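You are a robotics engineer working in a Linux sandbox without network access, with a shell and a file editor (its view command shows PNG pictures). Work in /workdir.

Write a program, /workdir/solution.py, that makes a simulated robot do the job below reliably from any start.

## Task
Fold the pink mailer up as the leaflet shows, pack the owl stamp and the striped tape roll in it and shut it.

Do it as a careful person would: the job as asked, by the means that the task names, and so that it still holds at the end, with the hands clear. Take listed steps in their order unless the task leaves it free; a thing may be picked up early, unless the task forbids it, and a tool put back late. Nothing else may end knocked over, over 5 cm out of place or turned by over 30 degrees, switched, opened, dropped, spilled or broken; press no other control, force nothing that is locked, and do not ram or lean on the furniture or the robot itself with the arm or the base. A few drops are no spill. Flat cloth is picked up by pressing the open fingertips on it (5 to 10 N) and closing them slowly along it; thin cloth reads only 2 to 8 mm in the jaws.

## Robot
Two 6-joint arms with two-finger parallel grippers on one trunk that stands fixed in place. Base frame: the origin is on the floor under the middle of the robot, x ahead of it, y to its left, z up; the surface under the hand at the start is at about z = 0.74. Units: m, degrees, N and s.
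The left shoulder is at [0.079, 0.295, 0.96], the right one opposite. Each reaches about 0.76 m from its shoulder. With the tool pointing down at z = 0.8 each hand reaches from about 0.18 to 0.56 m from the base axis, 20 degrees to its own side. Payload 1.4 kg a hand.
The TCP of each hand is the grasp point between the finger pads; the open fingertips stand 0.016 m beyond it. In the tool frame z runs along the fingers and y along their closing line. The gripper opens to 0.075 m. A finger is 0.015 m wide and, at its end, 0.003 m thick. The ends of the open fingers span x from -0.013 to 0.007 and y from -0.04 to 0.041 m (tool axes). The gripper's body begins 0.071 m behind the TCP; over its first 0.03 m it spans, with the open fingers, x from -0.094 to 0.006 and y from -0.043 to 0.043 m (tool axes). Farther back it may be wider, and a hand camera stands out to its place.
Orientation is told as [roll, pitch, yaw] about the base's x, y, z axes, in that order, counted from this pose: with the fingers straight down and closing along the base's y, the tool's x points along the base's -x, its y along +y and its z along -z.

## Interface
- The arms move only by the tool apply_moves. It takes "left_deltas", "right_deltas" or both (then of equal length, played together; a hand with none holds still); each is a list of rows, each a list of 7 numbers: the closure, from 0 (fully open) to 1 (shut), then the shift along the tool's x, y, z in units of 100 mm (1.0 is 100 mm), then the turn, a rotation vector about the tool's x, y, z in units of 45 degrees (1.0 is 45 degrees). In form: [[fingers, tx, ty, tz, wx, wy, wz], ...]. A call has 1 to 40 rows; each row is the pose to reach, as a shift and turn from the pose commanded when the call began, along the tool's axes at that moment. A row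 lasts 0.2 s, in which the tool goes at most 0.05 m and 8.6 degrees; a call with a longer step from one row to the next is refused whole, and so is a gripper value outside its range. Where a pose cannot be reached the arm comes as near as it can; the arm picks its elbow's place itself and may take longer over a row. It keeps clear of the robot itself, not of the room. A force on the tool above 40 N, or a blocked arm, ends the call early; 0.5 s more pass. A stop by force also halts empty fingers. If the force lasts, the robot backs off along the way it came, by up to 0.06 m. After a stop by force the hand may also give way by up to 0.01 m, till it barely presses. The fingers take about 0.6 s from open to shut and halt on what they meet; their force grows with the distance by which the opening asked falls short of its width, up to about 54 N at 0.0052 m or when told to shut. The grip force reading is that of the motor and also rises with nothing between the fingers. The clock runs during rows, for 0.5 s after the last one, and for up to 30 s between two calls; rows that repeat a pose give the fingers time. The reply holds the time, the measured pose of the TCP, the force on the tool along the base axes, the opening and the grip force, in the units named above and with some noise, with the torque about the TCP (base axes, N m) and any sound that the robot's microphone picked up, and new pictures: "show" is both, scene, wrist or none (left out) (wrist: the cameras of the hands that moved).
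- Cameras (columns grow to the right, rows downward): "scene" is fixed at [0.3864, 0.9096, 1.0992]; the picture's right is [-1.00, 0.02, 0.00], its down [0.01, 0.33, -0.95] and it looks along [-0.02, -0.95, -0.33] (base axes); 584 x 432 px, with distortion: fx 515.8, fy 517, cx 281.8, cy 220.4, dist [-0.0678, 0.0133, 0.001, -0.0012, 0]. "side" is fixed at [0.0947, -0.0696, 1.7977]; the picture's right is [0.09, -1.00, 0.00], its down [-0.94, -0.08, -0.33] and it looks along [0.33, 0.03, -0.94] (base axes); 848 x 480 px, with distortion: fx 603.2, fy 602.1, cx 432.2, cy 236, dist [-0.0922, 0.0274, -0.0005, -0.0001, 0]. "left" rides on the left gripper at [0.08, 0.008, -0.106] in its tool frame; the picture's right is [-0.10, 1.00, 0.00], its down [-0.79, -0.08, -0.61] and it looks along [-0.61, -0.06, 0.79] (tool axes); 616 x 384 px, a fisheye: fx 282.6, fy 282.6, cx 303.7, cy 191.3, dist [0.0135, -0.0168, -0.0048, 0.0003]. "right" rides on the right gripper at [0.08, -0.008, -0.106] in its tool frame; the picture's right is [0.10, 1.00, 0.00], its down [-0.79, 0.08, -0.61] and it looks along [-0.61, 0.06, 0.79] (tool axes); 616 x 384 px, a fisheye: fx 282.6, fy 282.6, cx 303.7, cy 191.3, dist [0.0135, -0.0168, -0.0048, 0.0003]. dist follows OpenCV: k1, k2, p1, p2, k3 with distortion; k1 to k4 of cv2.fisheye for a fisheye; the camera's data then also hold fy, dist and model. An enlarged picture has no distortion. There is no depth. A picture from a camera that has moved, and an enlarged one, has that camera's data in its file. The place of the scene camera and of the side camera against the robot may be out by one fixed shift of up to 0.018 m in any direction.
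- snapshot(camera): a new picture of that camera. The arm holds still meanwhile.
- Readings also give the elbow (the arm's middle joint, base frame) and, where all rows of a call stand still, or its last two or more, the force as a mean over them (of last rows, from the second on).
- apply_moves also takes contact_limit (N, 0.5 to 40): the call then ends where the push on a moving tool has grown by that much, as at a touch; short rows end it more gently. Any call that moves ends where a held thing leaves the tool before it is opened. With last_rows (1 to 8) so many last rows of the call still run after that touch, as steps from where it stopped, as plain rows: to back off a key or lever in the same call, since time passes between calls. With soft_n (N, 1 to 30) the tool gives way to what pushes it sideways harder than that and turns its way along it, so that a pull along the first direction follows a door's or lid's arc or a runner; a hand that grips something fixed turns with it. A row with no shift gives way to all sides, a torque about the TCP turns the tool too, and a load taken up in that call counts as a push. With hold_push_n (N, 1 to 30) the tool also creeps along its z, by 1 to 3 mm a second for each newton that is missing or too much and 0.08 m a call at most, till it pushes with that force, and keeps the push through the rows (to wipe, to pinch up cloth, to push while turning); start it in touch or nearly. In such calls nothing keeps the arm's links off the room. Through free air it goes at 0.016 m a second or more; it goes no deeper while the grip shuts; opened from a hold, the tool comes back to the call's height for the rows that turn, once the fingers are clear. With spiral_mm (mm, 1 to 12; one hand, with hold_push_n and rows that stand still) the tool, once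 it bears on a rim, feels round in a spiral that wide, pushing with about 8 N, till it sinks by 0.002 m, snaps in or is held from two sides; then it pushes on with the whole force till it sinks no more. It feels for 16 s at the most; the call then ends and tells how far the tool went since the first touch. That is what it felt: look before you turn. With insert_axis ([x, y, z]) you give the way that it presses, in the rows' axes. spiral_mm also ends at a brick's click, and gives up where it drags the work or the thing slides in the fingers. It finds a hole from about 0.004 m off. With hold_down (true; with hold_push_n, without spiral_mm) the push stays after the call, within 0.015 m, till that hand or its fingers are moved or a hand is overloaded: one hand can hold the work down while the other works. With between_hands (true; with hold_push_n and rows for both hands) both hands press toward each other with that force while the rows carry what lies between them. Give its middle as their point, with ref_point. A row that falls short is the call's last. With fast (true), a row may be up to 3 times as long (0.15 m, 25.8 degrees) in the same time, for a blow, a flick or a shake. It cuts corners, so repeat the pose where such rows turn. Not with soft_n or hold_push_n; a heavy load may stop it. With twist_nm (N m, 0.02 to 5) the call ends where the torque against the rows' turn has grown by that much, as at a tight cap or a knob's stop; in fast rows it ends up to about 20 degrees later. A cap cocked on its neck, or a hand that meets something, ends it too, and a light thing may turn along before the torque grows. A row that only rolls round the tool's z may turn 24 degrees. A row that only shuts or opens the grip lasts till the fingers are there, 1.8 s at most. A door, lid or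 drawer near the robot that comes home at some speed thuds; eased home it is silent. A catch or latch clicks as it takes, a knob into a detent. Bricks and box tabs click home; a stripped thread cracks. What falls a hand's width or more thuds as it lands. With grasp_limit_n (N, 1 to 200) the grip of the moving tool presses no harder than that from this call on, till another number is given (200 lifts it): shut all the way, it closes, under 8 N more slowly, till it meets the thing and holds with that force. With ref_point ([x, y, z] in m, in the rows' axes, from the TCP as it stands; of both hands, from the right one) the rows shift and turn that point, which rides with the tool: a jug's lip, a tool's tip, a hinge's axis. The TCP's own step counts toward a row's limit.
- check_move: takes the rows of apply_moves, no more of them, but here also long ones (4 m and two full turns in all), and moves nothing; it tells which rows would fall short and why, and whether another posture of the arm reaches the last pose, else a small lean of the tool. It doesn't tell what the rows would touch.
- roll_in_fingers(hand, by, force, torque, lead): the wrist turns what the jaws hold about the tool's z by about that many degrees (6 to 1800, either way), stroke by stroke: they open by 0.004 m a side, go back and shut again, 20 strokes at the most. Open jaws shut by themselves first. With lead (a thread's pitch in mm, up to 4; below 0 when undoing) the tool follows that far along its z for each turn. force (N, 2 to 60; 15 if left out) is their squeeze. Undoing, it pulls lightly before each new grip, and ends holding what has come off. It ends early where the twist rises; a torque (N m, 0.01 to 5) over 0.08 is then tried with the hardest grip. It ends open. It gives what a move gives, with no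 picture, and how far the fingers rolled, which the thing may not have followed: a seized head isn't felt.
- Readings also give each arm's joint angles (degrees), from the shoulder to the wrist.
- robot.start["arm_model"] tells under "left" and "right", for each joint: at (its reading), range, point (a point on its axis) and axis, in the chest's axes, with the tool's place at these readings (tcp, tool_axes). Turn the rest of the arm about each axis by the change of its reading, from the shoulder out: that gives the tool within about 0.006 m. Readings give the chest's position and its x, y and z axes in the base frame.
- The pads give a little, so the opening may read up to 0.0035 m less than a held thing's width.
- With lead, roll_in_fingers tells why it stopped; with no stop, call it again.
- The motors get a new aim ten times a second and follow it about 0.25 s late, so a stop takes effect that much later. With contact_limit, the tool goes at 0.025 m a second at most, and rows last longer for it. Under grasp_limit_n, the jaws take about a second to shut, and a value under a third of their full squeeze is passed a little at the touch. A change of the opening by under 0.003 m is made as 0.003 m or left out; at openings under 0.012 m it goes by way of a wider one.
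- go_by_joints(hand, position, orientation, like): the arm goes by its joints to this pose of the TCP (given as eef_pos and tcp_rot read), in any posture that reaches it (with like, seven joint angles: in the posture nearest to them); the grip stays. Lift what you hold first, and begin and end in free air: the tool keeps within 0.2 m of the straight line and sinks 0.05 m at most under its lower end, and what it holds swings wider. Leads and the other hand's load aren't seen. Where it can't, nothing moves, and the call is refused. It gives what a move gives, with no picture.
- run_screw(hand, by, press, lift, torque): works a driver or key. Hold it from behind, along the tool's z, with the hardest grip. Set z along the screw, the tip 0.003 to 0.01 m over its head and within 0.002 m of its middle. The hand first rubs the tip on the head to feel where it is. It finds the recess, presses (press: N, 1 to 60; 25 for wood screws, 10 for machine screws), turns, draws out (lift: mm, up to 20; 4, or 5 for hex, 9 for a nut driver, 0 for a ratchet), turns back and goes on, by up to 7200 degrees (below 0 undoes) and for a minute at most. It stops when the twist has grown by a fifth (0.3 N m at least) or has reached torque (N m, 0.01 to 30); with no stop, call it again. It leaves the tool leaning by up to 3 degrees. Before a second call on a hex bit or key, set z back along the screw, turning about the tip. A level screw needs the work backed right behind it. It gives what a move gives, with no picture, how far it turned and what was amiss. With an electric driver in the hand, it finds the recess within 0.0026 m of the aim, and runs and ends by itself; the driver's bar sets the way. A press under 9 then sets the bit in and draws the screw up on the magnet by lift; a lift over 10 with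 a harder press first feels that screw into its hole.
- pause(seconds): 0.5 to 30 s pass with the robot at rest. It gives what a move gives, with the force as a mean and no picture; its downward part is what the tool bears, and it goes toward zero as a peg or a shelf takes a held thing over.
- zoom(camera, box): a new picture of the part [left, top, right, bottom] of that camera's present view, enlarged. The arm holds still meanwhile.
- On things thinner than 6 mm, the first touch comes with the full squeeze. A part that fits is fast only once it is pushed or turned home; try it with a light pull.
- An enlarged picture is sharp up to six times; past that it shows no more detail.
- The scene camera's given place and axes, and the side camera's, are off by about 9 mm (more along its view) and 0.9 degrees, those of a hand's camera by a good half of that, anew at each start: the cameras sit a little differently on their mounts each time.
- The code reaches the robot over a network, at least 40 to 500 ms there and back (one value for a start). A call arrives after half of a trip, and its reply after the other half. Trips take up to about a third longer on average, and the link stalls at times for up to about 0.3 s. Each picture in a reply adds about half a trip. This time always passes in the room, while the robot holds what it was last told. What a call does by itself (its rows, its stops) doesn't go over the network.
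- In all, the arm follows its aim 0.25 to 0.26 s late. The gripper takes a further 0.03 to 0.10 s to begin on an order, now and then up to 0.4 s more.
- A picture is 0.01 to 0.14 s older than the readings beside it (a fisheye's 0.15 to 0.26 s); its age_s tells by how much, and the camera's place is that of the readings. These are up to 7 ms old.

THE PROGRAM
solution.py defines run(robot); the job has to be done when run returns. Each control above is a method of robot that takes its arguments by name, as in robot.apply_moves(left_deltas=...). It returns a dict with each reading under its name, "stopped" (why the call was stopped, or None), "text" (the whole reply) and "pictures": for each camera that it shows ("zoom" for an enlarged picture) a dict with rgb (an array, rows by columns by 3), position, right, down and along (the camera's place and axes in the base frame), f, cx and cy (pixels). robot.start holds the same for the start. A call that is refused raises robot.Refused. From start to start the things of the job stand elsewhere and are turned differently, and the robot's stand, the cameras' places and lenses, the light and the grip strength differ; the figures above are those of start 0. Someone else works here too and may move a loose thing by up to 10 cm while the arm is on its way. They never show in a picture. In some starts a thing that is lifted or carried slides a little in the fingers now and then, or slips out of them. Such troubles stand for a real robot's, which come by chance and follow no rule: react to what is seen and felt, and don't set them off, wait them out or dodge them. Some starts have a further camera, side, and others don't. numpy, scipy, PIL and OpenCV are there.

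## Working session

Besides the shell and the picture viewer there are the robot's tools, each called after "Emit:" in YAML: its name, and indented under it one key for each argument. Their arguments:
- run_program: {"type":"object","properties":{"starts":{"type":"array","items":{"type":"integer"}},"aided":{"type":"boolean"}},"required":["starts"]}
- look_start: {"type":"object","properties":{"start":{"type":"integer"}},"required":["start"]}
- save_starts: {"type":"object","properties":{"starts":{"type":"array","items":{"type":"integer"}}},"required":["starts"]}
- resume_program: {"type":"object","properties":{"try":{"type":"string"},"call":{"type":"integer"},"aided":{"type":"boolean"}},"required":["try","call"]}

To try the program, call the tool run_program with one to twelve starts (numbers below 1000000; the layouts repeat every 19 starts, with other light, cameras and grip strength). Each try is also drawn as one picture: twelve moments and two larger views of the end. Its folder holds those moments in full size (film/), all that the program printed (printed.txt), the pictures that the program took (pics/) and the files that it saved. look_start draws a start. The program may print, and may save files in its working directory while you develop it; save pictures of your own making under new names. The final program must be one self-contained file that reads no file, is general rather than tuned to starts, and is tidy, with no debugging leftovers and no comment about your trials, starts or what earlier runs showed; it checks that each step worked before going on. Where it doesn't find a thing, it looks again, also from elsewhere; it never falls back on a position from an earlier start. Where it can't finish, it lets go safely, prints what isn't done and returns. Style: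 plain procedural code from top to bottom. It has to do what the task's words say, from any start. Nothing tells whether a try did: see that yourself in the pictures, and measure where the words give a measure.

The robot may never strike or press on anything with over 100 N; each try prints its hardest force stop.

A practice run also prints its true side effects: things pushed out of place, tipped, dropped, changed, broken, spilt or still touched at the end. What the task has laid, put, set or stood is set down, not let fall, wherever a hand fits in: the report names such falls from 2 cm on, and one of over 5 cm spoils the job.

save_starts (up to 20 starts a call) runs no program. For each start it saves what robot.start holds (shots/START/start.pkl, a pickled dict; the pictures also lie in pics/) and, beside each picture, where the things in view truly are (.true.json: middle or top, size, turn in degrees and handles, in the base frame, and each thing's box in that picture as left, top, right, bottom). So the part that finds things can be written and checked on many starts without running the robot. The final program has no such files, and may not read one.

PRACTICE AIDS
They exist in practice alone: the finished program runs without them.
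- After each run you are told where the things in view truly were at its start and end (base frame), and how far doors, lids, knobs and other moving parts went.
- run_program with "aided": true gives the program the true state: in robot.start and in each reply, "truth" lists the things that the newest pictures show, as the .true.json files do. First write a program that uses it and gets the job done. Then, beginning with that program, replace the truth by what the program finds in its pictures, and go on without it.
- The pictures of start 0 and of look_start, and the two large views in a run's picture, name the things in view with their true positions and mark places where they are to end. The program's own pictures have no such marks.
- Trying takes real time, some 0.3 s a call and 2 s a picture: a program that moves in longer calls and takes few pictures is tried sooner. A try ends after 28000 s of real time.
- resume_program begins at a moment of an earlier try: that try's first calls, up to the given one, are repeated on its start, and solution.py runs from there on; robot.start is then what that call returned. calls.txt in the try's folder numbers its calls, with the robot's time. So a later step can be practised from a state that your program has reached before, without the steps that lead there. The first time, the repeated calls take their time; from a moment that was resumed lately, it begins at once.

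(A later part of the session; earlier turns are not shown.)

```bash
cd /workdir; ls; ls dev dev/n; wc -l dev/n/*.py
```

```text
__pycache__
dev
m.png
m0.png
m1.png
pics
runs
shots
solution.py
start0
dev:
blank_raw.png
cal0.py
clearB.pkl
e1.py
e2.py
e3.py
e4.py
e5.py
e6.py
e7.py
e8.py
ex0.py
ex1.py
kin0.py
lib0.py
mk.sh
mont.py
n
parts
pr.sh
pr0.py
t1.py
t10.py
t11.py
t12.py
t2.py
t3.py
t4.py
t5.py
t6.py
t7.py
t8.py
t9.py
txt.py
vis0.py
vis1.py
world0.py

dev/n:
core.py
core_old.py
dbg.py
dry.py
e1.py
fake.py
ins.py
lg.py
mk.sh
model.py
ops.py
ops_old.py
plans.py
rs.py
st1.py
t.py
t2.py
t3.py
t4.py
t5.py
t6.py
t7.py
t8.py
vis.py
why.py
world.py
  379 dev/n/core.py
  364 dev/n/core_old.py
   73 dev/n/dbg.py
   13 dev/n/dry.py
   29 dev/n/e1.py
   31 dev/n/fake.py
   14 dev/n/ins.py
    4 dev/n/lg.py
   89 dev/n/model.py
  397 dev/n/ops.py
  146 dev/n/ops_old.py
    8 dev/n/plans.py
   12 dev/n/rs.py
   15 dev/n/st1.py
   13 dev/n/t.py
   21 dev/n/t2.py
    7 dev/n/t3.py
   35 dev/n/t4.py
   11 dev/n/t5.py
   15 dev/n/t6.py
   26 dev/n/t7.py
    2 dev/n/t8.py
  148 dev/n/vis.py
   21 dev/n/why.py
  131 dev/n/world.py
 2004 total
```

Emit:
resume_program:
  try: "022_start6"
  call: 128
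  aided: true

```text
start 6: the program ran to its end; ended at 410 s after 41 calls; force stops 0; side effects: none; picture: runs/029_start6/film.png
truly, at the start (base frame, m): pink mailer middle [0.419, 0.116, 0.741], turned -105.0 degrees; owl stamp middle [0.41, -0.171, 0.753], turned 165.0 degrees; pink mailer inside top [0.423, 0.115, 0.743], turned -105.0 degrees; striped tape roll middle [0.383, -0.249, 0.753], turned -20.0 degrees; order tray middle [0.397, -0.209, 0.744], turned 160.0 degrees; pink mailer right inner wall middle [0.371, -0.067, 0.741], turned to -0.0 degrees (shut 90.0, open 0.0); pink mailer right wall top middle [0.38, -0.034, 0.741], turned to -0.0 degrees (shut 90.0, open 0.0); pink mailer front wall middle [0.339, 0.137, 0.741], turned to 0.0 degrees (shut 90.0, open 0.0); pink mailer right outer wall middle [0.388, 0.0, 0.741], turned to -0.0 degrees (shut 90.0, open 0.0); pink mailer right front ear middle [0.313, 0.032, 0.741], turned to -0.0 degrees (shut 90.0, open 0.0); pink mailer left front ear middle [0.367, 0.24, 0.741], turned to -0.0 degrees (shut 90.0, open 0.0); pink mailer right back ear middle [0.471, -0.009, 0.741], turned to 0.0 degrees (shut 90.0, open 0.0); pink mailer left outer wall middle [0.449, 0.232, 0.741], turned to -0.0 degrees (shut 90.0, open 0.0); pink mailer right lid wing middle [0.552, -0.023, 0.741], turned to 0.0 degrees (shut 90.0, open 0.0); pink mailer left wall top middle [0.458, 0.266, 0.741], turned to -0.0 degrees (shut 90.0, open 0.0); pink mailer back wall middle [0.499, 0.095, 0.741], turned to -0.0 degrees (shut 90.0, open 0.0)
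truly, at the end (base frame, m): pink mailer middle [0.416, 0.108, 0.742], turned -116.0 degrees; owl stamp middle [0.41, -0.171, 0.753], turned 165.0 degrees; pink mailer inside top [0.419, 0.107, 0.743], turned -116.0 degrees; striped tape roll middle [0.383, -0.249, 0.753], turned -20.0 degrees; pink mailer right back ear middle [0.455, 0.001, 0.764], turned to 102.3 degrees (shut 90.0, open 0.0); pink mailer back wall middle [0.491, 0.072, 0.742], turned to 0.0 degrees (shut 90.0, open 0.0); pink mailer front wall middle [0.371, 0.13, 0.773], turned to 92.9 degrees (shut 90.0, open 0.0); pink mailer right outer wall middle [0.364, 0.0, 0.742], turned to 0.1 degrees (shut 90.0, open 0.0); pink mailer right front ear middle [0.315, 0.042, 0.772], turned to -33.1 degrees (shut 90.0, open 0.0); pink mailer left front ear middle [0.406, 0.229, 0.772], turned to -30.6 degrees (shut 90.0, open 0.0); pink mailer right wall top middle [0.349, -0.031, 0.742], turned to -0.6 degrees (shut 90.0, open 0.0); pink mailer left back ear middle [0.524, 0.146, 0.764], turned to 101.1 degrees (shut 90.0, open 0.0); pink mailer lid middle [0.564, 0.037, 0.742], turned to -0.0 degrees (shut 90.0, open 0.0); pink mailer right lid wing middle [0.52, -0.053, 0.742], turned to 0.2 degrees (shut 90.0, open 0.0); pink mailer right inner wall middle [0.334, -0.061, 0.75], turned to 16.7 degrees (shut 90.0, open 0.0); pink mailer left outer wall middle [0.468, 0.217, 0.742], turned to 0.0 degrees (shut 90.0, open 0.0)
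truly, parts that move: pink mailer right inner wall turns from 90 (shut) to 0 (open) degrees: -0 at the start, -0 to 16.7 on the way, 16.7 at the end; pink mailer right wall top turns from 90 (shut) to 0 (open) degrees: -0 at the start, -0.6 to -0 on the way, -0.6 at the end; pink mailer front wall turns from 90 (shut) to 0 (open) degrees: 0 at the start, 0 to 155.2 on the way, 92.9 at the end; pink mailer right outer wall turns from 90 (shut) to 0 (open) degrees: -0 at the start, -0 to 0.1 on the way, 0.1 at the end; pink mailer right front ear turns from 90 (shut) to 0 (open) degrees: -0 at the start, -59.3 to -0 on the way, -33.1 at the end; pink mailer left front ear turns from 90 (shut) to 0 (open) degrees: -0 at the start, -55.2 to -0 on the way, -30.6 at the end; pink mailer right back ear turns from 90 (shut) to 0 (open) degrees: 0 at the start, 0 to 102.4 on the way, 102.3 at the end; pink mailer left outer wall turns from 90 (shut) to 0 (open) degrees: -0 at the start, -0 to -0 on the way, 0 at the end
6] F[0.3 3.6 1.3] o0.0 box 414,109,-115,0 fw=61.1
149 t [-45 -67 49] t348 l[-45.8 -65.9 49.1] F[0.2 3.2 1.1] o0.0 box 414,109,-115,0 fw=68.6
150 t [-45 -61 50] t349 l[-47.1 -59.4 51.2] F[1 3.5 0.4] o0.0 box 414,109,-115,0 fw=75.7
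151 t [-45 -54 51] t350 l[-48.6 -53.5 51.6] F[1.9 5.1 -1.3] o0.0 box 414,109,-115,0 fw=82.8
152 t [-45 -48 51] t352 l[-46.4 -47.7 51.3] F[2.3 5.1 -2] o0.0 box 414,109,-115,0 fw=89.4
153 t [-45 -41 50] t353 l[-40.7 -44.6 47.1] F[1 3.6 -0.9] o0.0 box 414,109,-115,0 fw=93.6
154 t [-45 -35 48] t354 l[-41.6 -38.2 46.3] F[0.9 4.5 -1.9] o0.0 box 414,109,-115,0 fw=101.3
155 t [-45 -29 46] t355 l[-42.1 -33.5 42.4] F[0.7 4.8 -2.5] o0.0 box 414,109,-115,0 fw=109.1
156 t [-45 -23 42] t356 l[-43.1 -26.7 39.1] F[0.4 4.5 -2.6] o0.0 box 414,109,-115,0 fw=119.5
157 t [-45 -18 38] t357 l[-42.7 -22.5 35.3] F[0.5 5 -3.3] o0.0 box 414,109,-115,0 fw=128.1
158 hard [-45 -15 35] t360 l[-44.7 -18.9 30.2] F[0.5 4.1 -8.1] o0.0 r[42.6 37.2 0.8] F[0.3 0.1 -15.8] o29.9 box 414,109,-115,0 fw=136.6 lfe=-3.7 rfe=-3.7
     [-2.6, 2.1, 7.4] [-0.7, -1.8, 15.0]
159 hard [-45 -12 32] t362 l[-43.8 -16.9 27.9] F[1 5.3 -11.1] o0.0 r[42.6 37.2 0.7] F[0.3 0.1 -15.8] o29.9 box 414,109,-115,0 fw=140.7 lfe=-11.8 rfe=-11.8
     [-6.2, 1.1, 10.9] [-0.2, -0.5, 15.3]
160 hard [-45 -10 28] t363 l[-43.4 -15.3 26.3] F[1.9 7.3 -13.2] o0.0 r[42.5 37.3 0.7] F[0.3 0.1 -15.8] o29.9 box 414,109,-115,0 fw=143.8 lfe=-19.5 rfe=-19.5
     [-8.6, 4.0, 12.8] [-0.4, -0.6, 15.6]
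161 hard [-45 -8 25] t365 l[-43.4 -14.1 24.4] F[2.9 9.4 -15.4] o0.0 r[42.5 37.3 0.7] F[0.3 0.1 -15.8] o29.9 box 414,109,-115,0 fw=147.2 lfe=-27.9 rfe=-27.9
     [-9.6, 4.1, 14.1] [-0.7, -0.4, 16.5]
162 hard [-45 -6 21] t366 l[-43.1 -12.7 22.8] F[3.7 11.4 -17.7] o0.0 r[42.6 37.4 0.7] F[0.3 0 -15.8] o29.9 box 414,109,-115,0 fw=149.8 lfe=-38.6 rfe=-38.6
     [-10.1, 5.1, 16.4] [-0.3, 0.0, 15.4]
163 hard [-45 -5 17] t367 l[-43.2 -11.1 20.1] F[3.7 11.4 -17.8] o0.0 r[42.6 37.4 0.7] F[0.3 0 -15.8] o29.9 box 415,109,-115,0 fw=154.6 lfe=-54.5 rfe=-56.3
     [-10.2, 5.1, 16.3] [-0.9, -0.6, 14.9]
164 wait t383 l[-43.1 -10.1 19.9] F[3.2 10.4 -16.8] o0.0 box 415,109,-115,0 fw=155.1 rfe=-59.1
165 wait t399 l[-43.1 -9.4 19.7] F[2.9 9.9 -16.2] o0.0 box 416,108,-116,0 lfe=-55.2
166 back t405 l[-49.2 -106.1 101.5] F[-0.4 -1.2 1.3] o0.0 box 416,108,-116,0 fw=92.9 lfe=-30.6 rfe=-33.1
169 see left,scene 0.58  t409 box 416,108,-116,0
169 == MARK fsw cpu2 t409 box 416,108,-116,0 fw=92.9 lfe=-30.6 lbe=101.1 liw=16.8 rfe=-33.1 rbe=102.3 riw=16.7
```

View /workdir/runs/029_start6/film.png

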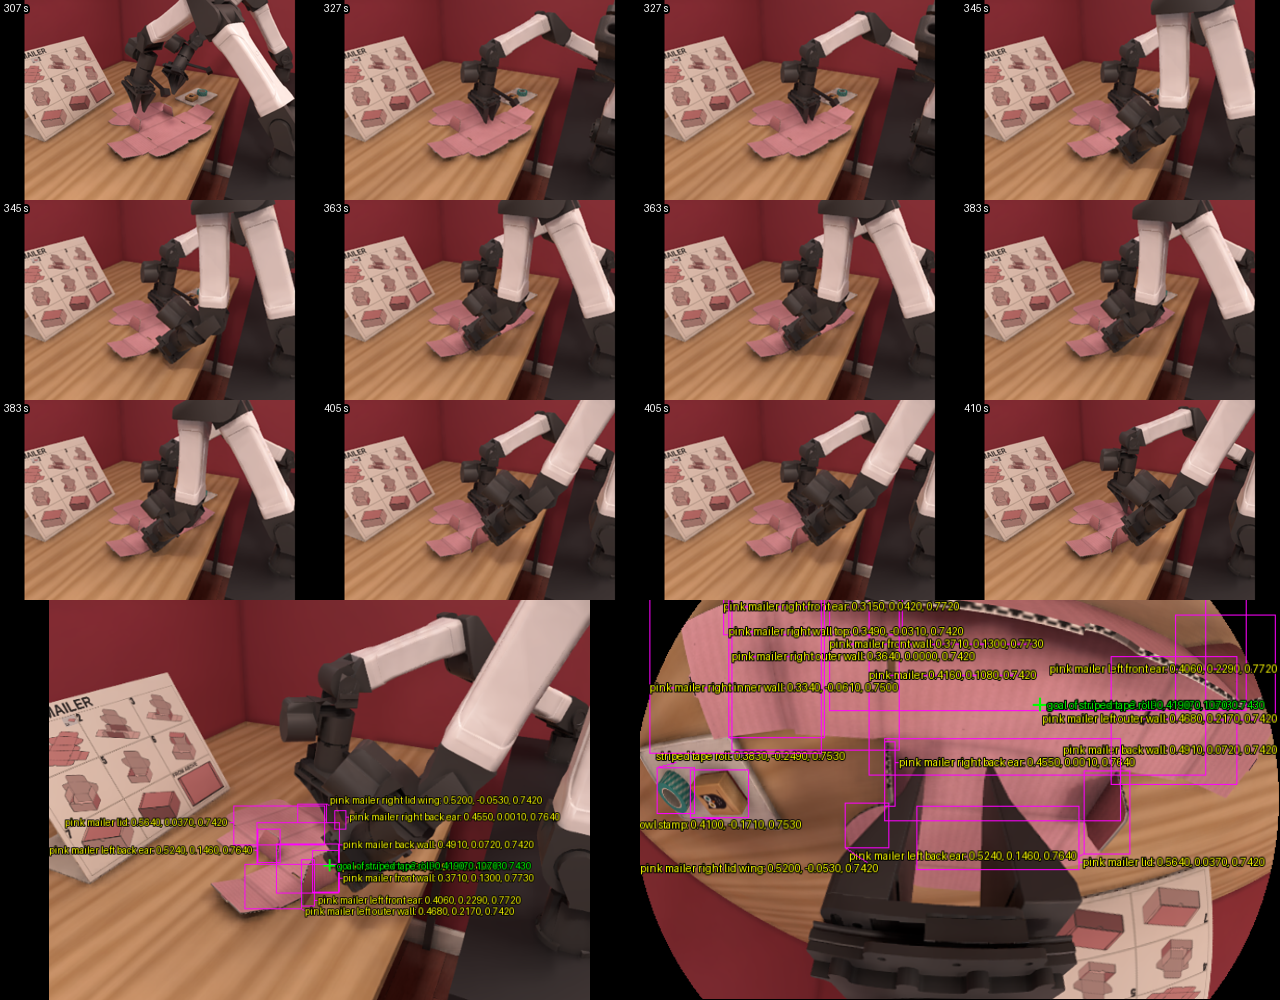

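```bash
cd /workdir/dev/n; cat core.py
```

```text
import re
from functools import partial
from itertools import product
from types import SimpleNamespace

import cv2
import numpy as np
from scipy.spatial import cKDTree
from scipy.spatial.transform import Rotation as Rot

HANDS = ('left', 'right')
OTHER = {'left': 'right', 'right': 'left'}
SIDE = {'left': -1, 'right': 1}
TABLE = 0.74
U, V, UP = np.eye(3)
NO_FORCE = np.zeros(3)
S = SimpleNamespace()


class Trouble(Exception):
    """A step did not go as planned."""


# ---------------------------------------------------------------- geometry

def unit(v):
    return np.asarray(v, float) / np.linalg.norm(v)


def cs(deg):
    return np.cos(np.radians(deg)), np.sin(np.radians(deg))


def rotv(v):
    return cv2.Rodrigues(np.asarray(v, float))[0]


def rot(axis, deg):
    return rotv(unit(axis) * np.radians(deg))


def logr(R):
    return Rot.from_matrix(R).as_rotvec()


def T(p, R):
    M = np.eye(4)
    M[:3, :3], M[:3, 3] = R, p
    return M


def apply(M, P):
    return np.asarray(P) @ M[:3, :3].T + M[:3, 3]


def frame(z, x):
    """Tool axes with the fingers along z and the tool's x as near to x as can be."""
    z = unit(z)
    x = unit(x - z * (np.asarray(x) @ z))
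    return np.c_[x, np.cross(z, x), z]


def blend(A, B, t):
    return T(A[:3, 3] * (1 - t) + B[:3, 3] * t, A[:3, :3] @ rotv(logr(A[:3, :3].T @ B[:3, :3]) * t))


def apart(A, B):
    return np.linalg.norm(A[:3, 3] - B[:3, 3]), np.degrees(np.linalg.norm(logr(A[:3, :3].T @ B[:3, :3])))


# ---------------------------------------------------------------- the arms

JOINTS = [0, 1, 3, 4, 5, 6]
STIFFNESS = np.array([80, 80, 80, 10, 10, 10.])
HALF_OPEN = 0.0375
TIP = np.array([0.001, 0, 0.016])


def chain(axes, points, tool, q):
    """Tool poses, joint axes and joint points for rows of joint angles."""
    q = np.radians(np.atleast_2d(q))
    R, p = np.tile(np.eye(3), (len(q), 1, 1)), np.zeros((len(q), 3))
    ax, pt = [], []
    for i in range(6):
        ax.append(R @ axes[i])
        pt.append(R @ points[i] + p)
        R = R @ Rot.from_rotvec(q[:, i:i + 1] * axes[i]).as_matrix()
        p = pt[-1] - R @ points[i]
    M = np.tile(np.eye(4), (len(q), 1, 1))
    M[:, :3, :3], M[:, :3, 3] = R, p
    return M @ tool, np.stack(ax, 1), np.stack(pt, 1)


def read_arms(start):
    """Both arm models, turned to all joints at zero."""
    S.arm = {}
    for h in HANDS:
        m, chest = start['arm_model'][h], np.array(start['chest position'])
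        axes = np.array([unit(m['axis'][j]) for j in JOINTS])
        tool = T(m['tcp'] + chest, Rot.from_matrix(np.array(m['tool_axes']).T).as_matrix())
        M, ax, pt = chain(axes, np.array(m['point'])[JOINTS] + chest, tool, -np.array(m['at'])[JOINTS])
        S.arm[h] = SimpleNamespace(axes=ax[0], points=pt[0], tool=M[0], range=np.array(m['range'])[JOINTS])


def fk(h, q):
    a = S.arm[h]
    return chain(a.axes, a.points, a.tool, q)


def ik(h, G):
    """Elbow-up joint angles for a stack of tool poses; out of reach, the elbow comes out overstretched."""
    a, s = S.arm[h], SIDE[h]
    P = a.points
    wrist = np.array([P[5, 0], P[0, 1], P[5, 2]])
    D = np.reshape(G, (-1, 4, 4)) @ np.linalg.inv(a.tool)
    W = D[:, :3, :3] @ wrist + D[:, :3, 3] - P[0]
    yaw = np.arctan2(W[:, 1], W[:, 0])
    M = Rot.from_rotvec(-yaw[:, None] * UP).as_matrix() @ D[:, :3, :3]
    pitch = np.arctan2(s * M[:, 0, 1], s * M[:, 2, 1])
    roll = np.arctan2(s * M[:, 1, 0], -s * M[:, 1, 2])
    upper, fore, link = [(b - c)[2] + 1j * (b - c)[0] for b, c in ((P[2], P[1]), (P[3], P[2]), (wrist, P[3]))]
    end = W[:, 2] + 1j * np.hypot(W[:, 0], W[:, 1]) - (P[1] - P[0]) @ [1j, 0, 1] - link * np.exp(1j * pitch)
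    cosine = (abs(end) ** 2 - abs(upper) ** 2 - abs(fore) ** 2) / (2 * abs(upper) * abs(fore))
    elbow = np.arccos(np.clip(cosine, -1, 1)) - np.angle(fore / upper) - 2 * np.maximum(cosine - 1, 0)
    shoulder = np.angle(end / (upper + fore * np.exp(1j * elbow)))
    bend = np.angle(np.exp(1j * (pitch - shoulder - elbow)))
    return np.degrees(np.c_[s * yaw, shoulder, elbow, bend, np.arccos(np.clip(M[:, 1, 1], -1, 1)), roll])


def joints(h, reply=None):
    return np.array((reply or S.last)[h + '_joint angles'])[JOINTS]


def reading(h, reply=None):
    r = reply or S.last
    return T(r[h + '_eef_pos'], Rot.from_euler('xyz', r[h + '_tcp_rot'], degrees=True).as_matrix() * [-1, 1, -1])


def true_pose(h, reply=None):
    """The tool's pose with the joint offsets that the cameras have found."""
    q = joints(h, reply)
    M = fk(h, [q, q + S.offset[h]])[0]
    return reading(h, reply) @ np.linalg.inv(M[0]) @ M[1]


def in_box(h, point=TIP):
    """Where a point of the tool is, in the mailer's frame."""
    return apply(np.linalg.inv(S.box) @ true_pose(h), point)


def way(place, R, grip, point=TIP, force=NO_FORCE):
    """A waypoint in the mailer's frame: the tool's point at that place, pushing with that force."""
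    return SimpleNamespace(pose=T(place - R @ point, R), grip=grip, point=np.asarray(point), force=np.asarray(force, float))


def pushing(w, force):
    return SimpleNamespace(**{**vars(w), 'force': np.asarray(force, float)})


def shifted(w, by):
    return way(apply(w.pose, w.point) + by, w.pose[:3, :3], w.grip, w.point)


def corner(R, toward, grip=1., finger=None):
    """The corner of the fingertips that leads in a direction."""
    y = HALF_OPEN * (1 - grip)
    ys = (-y - 0.0025, y + 0.0025) if finger is None else (finger * y, finger * (y + 0.0025))
    C = np.array(list(product((-0.0046, 0.0065), ys, [0.016])))
    lead = C @ R.T @ toward
    weight = np.exp((lead - lead.max()) / 0.0004)
    return weight @ C / weight.sum()


def aims(h, ways):
    """Joint angles at the waypoints, and the angles to command so that the soft joints give the forces there."""
    G = S.box @ np.array([w.pose for w in ways])
    q = ik(h, G)
    _, ax, pt = fk(h, q)
    at = np.array([apply(g, w.point) for g, w in zip(G, ways)])
    F = np.array([w.force for w in ways]) @ S.box[:3, :3].T
    return q, q - S.offset[h] + np.degrees(np.einsum('nji,ni->nj', np.cross(ax, at[:, None] - pt), F) / STIFFNESS)


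# ---------------------------------------------------------------- room to move

FINGER_BALLS = np.array([(1, 1.5, 12, 4), (4, 4, -10, 5), (-16, 3, 0, 4), (-27, 5, -18, 6), (0, 8, -32, 9), (-48, 8, -34, 9),
                         (-70, 10, -46, 10), (-85, 11, -56, 10), (-4, 11, -56, 11), (-44, 11, -56, 11)]) / 1000
BODY_BALLS = np.array([(x, y, -83, 14) for x in (-8, -44, -80) for y in (-30, 0, 30)]
                      + [(-44, 0, -115, 29), (10, 0, -120, 10), (40, 0, -120, 10), (80, 0, -115, 20)]) / 1000
BALL_RADII = np.r_[np.tile(FINGER_BALLS[:, 3], 2), BODY_BALLS[:, 3], 0.045, 0.04, 0.04, 0.038, [0.033] * 4, 0.045, 0.05, [0.042] * 4]
EVERY_BALL = np.arange(len(BALL_RADII))
PAST_TIPS, PAST_FINGERS, PAST_HAND = np.delete(EVERY_BALL, [0, 1, 2, 10, 11, 12]), EVERY_BALL[20:], EVERY_BALL[33:]
BEAM = np.array([[-0.1, -0.42, 0.8], [0.16, 0.42, 0.86]])


def balls(h, q, grip):
    """Centres of the spheres that stand for fingers, gripper, camera, wrist and forearm."""
    M, ax, pt = fk(h, q)
    gap = HALF_OPEN * (1 - np.broadcast_to(grip, len(M)))[:, None, None] * V
    fingers = FINGER_BALLS[:, :3] + gap
    local = np.concatenate([fingers, fingers * [1, -1, 1], np.tile(BODY_BALLS[:, :3], (len(M), 1, 1))], 1)
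    arm = [pt[:, j] + k * ax[:, j] for j, k in ((4, -0.026), (4, 0.02), (3, -0.02), (3, 0.02))]
    forearm = pt[:, 2] - pt[:, 3]
    arm += [pt[:, 3] + t * (0.94 * forearm + 0.23 * np.cross(ax[:, 2], forearm)) for t in np.linspace(0.2, 0.95, 5)]
    arm += [pt[:, 2] + t * (pt[:, 1] - pt[:, 2]) for t in np.linspace(0, 0.8, 5)]
    return np.concatenate([local @ M[:, :3, :3].transpose(0, 2, 1) + M[:, None, :3, 3], np.stack(arm, 1)], 1)


def joint_room(h, q):
    """Distance from the joints' ends, at 2 mm a degree."""
    lo, hi = S.arm[h].range.T
    return 0.002 * np.minimum(q - lo - [0, 0, 14, 0, 8, 0], hi - q - [0, 0, 0, 0, 8, 0]).min()


def beam_room(B):
    out = np.maximum(BEAM[0] - B, B - BEAM[1])
    return (np.linalg.norm(np.maximum(out, 0), axis=-1) + np.minimum(out.max(-1), 0) - BALL_RADII).min()


def thing_room(B, things, which):
    """Distance of some of the spheres from the table and from points on things."""
    B = B[:, which]
    return (np.minimum(B[..., 2] - TABLE, things.query(B, distance_upper_bound=0.1)[0]) - BALL_RADII[which]).min()


def arm_room(A, B):
    """Distance between the arms, row by row."""
    return (np.linalg.norm(A[:, :, None] - B[:, None], axis=-1) - BALL_RADII[:, None] - BALL_RADII).min()


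def balls_now(h):
    return balls(h, np.array([joints(h) + S.offset[h], ik(h, S.command[h])[0]]), S.grip[h])


def options(make, choices, things, handled=None, which=PAST_FINGERS, hands=HANDS):
    """The ways of doing a step, each with the room that it leaves; only some spheres have to shun what is handled."""
    found = []
    for choice in choices:
        ways, cost = make(*choice)
        for h in hands if ways else ():
            q, told = aims(h, ways)
            room = min(joint_room(h, q - S.offset[h]), joint_room(h, told), 0.004 * (17 - np.abs(told + S.offset[h] - q).max()))
            if room > 0:
                B, C = np.split(balls(h, np.r_[q, told + S.offset[h]], [w.grip for w in ways] * 2), 2)
                room = min(room, beam_room(B), beam_room(C), thing_room(B, things, PAST_TIPS) + 0.006)
                room = min(room, thing_room(B, cKDTree(handled), which)) if handled is not None else room
                found.append(SimpleNamespace(hand=h, ways=ways, cost=cost, room=room, balls=B, told=C, again=partial(make, *choice)))
    return found


def merit(room, cost):
    return min(room, 0.02) + 0.15 * min(room, 0.05) - cost


def best(workers, helpers=None):
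    """The roomiest option, or the roomiest pair of a working and a helping hand."""
    def ranked(some):
        return sorted((o for o in some if o.room > 0), key=lambda o: -merit(o.room, o.cost))
    found, top = None, -np.inf
    helpers = None if helpers is None else ranked(helpers)
    for a in ranked(workers)[:60]:
        for b in [None] if helpers is None else [b for b in helpers if b.hand != a.hand][:60]:
            room, cost = (a.room, a.cost) if b is None else (min(a.room, b.room), a.cost + b.cost)
            if b is not None and merit(room, cost) > top:
                room = min(room, arm_room(a.balls, b.balls[-1:]), arm_room(a.told, b.told[-1:]) - 0.005)
            if room > 0 and merit(room, cost) > top:
                found, top, S.room = a if b is None else (a, b), merit(room, cost), room
    if found is None:
        raise Trouble('no room for the hands')
    return found


# ---------------------------------------------------------------- moving

def note(reply):
    if 'left_eef_pos' in reply:
        S.last = reply
    return reply


def play(poses, grips, **settings):
    """Sends commanded poses row by row; raises Trouble where the robot does not get through."""
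    count = len(next(iter(poses.values())))
    for i in range(0, count, 40):
        rows = {}
        for h in poses:
            steps = np.linalg.inv(S.command[h]) @ np.array(poses[h][i:i + 40])
            rows[h + '_deltas'] = np.c_[grips[h][i:i + 40], steps[:, :3, 3] * 10, np.degrees(logr(steps[:, :3, :3])) / 45].tolist()
        reply = note(S.robot.apply_moves(**rows, **settings))
        short = reply['stopped'] or re.search(r'out of reach.*', reply['text'])
        for h in poses:
            S.command[h], S.grip[h] = poses[h][i:i + 40][-1], grips[h][i:i + 40][-1]
        if short:
            S.command = {h: reading(h) for h in HANDS}
            raise Trouble('a move was cut short: %s' % (reply['stopped'] or short[0]))


def follow(step=0.02, turn=6., rest=0, limit=None, **ways):
    """Moves one or both hands through waypoints, together; step and turn are the most per row."""
    ways = {h: w if isinstance(w, list) else [w] for h, w in ways.items()}
    goals, poses, grips = {}, {}, {}
    for h, W in ways.items():
        q, told = aims(h, W)
        goals[h] = S.box @ np.array([w.pose for w in W]) @ np.linalg.inv(fk(h, q)[0]) @ fk(h, told + S.trim[h])[0]
        poses[h], grips[h] = [S.command[h]], [S.grip[h]]
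    for k in range(max(map(len, ways.values()))):
        ends = {h: min(k, len(ways[h]) - 1) for h in ways}
        gaps = np.array([apart(poses[h][-1], goals[h][ends[h]]) for h in ways])
        n = max(1, int(np.ceil((gaps / [step, turn]).max())))
        for h, j in ends.items():
            begin = poses[h][-1]
            poses[h] += [blend(begin, goals[h][j], (i + 1) / n) for i in range(n)]
            grips[h] += list(np.linspace(grips[h][-1], ways[h][j].grip, n + 1)[1:])
    play({h: p[1:] + p[-1:] * rest for h, p in poses.items()}, {h: g[1:] + g[-1:] * rest for h, g in grips.items()},
         **({} if limit is None else {'grasp_limit_n': limit}))


def retrim(h, w, gain=1., most=3.):
    """Takes what the joints fall short of a waypoint into the next commands; gives the miss of its point."""
    short = aims(h, [w])[0][0] - ik(h, true_pose(h))[0]
    S.trim[h] = np.clip(S.trim[h] + gain * short, -most, most)
    return np.linalg.norm(in_box(h, w.point) - apply(w.pose, w.point))


def settle(h, w, within=0.001):
    """Brings a hand to a waypoint in free air, against the joints' friction."""
    for _ in range(4):
        follow(rest=1, **{h: w})
        if np.linalg.norm(in_box(h, w.point) - apply(w.pose, w.point)) < within:
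            return
        retrim(h, w)


def track(h, ways, step=0.005):
    """Follows waypoints one by one, making up for what the hand falls short of each."""
    for w in ways:
        follow(step, 4, **{h: w})
        line('t %s' % np.round(apply(w.pose, w.point) * 1000), h, w.point)  #D
        if retrim(h, w, 0.7, np.array([2.5, 2.5, 2.5, 7, 7, 7])) > 0.016:
            raise Trouble('the %s hand is held up' % h)


def travel(h, goal, grip=None):
    """Takes a hand through free air to a waypoint or to joint angles, by the shortest roomy way."""
    begin, S.trim[h] = ik(h, S.command[h])[0], np.zeros(6)
    end, grip = (goal, S.grip[h] if grip is None else grip) if isinstance(goal, np.ndarray) else (aims(h, [goal])[1][0], goal.grip)
    things, other = obstacles(), balls_now(OTHER[h])

    def room(q):
        B = np.concatenate([balls(h, q + S.offset[h], g) for g in {grip, S.grip[h]}])
        return min(thing_room(B, things, EVERY_BALL), beam_room(B), arm_room(B, other[:1]), arm_room(B, other[1:]))

    def line(a, b):
        ends = fk(h, [a, b])[0]
        return np.linspace(a, b, 2 + int(max(np.abs(a - b).max() / 4, *np.divide(apart(*ends), [0.015, 5]))))[1:]

    need = min(0.02, room(np.array([begin, end])) - 0.003)
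    dice = np.random.default_rng(0)
    lo, hi = S.arm[h].range.T
    middle = (begin + end) / 2 + dice.normal(size=(400, 6)) * [20, 25, 20, 20, 20, 20] * dice.uniform(0.1, 1.2, (400, 1))
    middle = np.clip(middle, lo + 12, hi - 12)
    routes = [[begin, m, end] for m in [(begin + end) / 2, *middle]]
    routes += [[begin, begin + m - routes[0][1], end + m - routes[0][1], end] for m in middle]
    for route in sorted(routes, key=lambda r: np.linalg.norm(np.diff(r, axis=0) * [2, 2, 2, 1, 1, 0.5], axis=1).sum()):
        if len(route) > 3 and joint_room(h, np.array(route[1:-1])) < 0.01 or room(np.array(route[1:-1])) < need:
            continue
        path = np.concatenate([line(a, b) for a, b in zip(route, route[1:])])
        if room(path) >= need:
            break
    else:
        raise Trouble('no free way for the %s hand' % h)
    poses, M = [S.command[h]], fk(h, path)[0]
    for here, ahead in zip(M, [*M[1:], None]):
        while (np.divide(apart(poses[-1], here), [0.045, 8.]) > 1).any():
            poses.append(blend(poses[-1], here, 0.9 / np.divide(apart(poses[-1], here), [0.045, 8.]).max()))
        if ahead is None or (np.divide(apart(poses[-1], ahead), [0.04, 8.]) > 1).any():
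            poses.append(here)
    poses = poses[1:] + poses[-1:]
    play({h: poses}, {h: [grip] * len(poses)})
```

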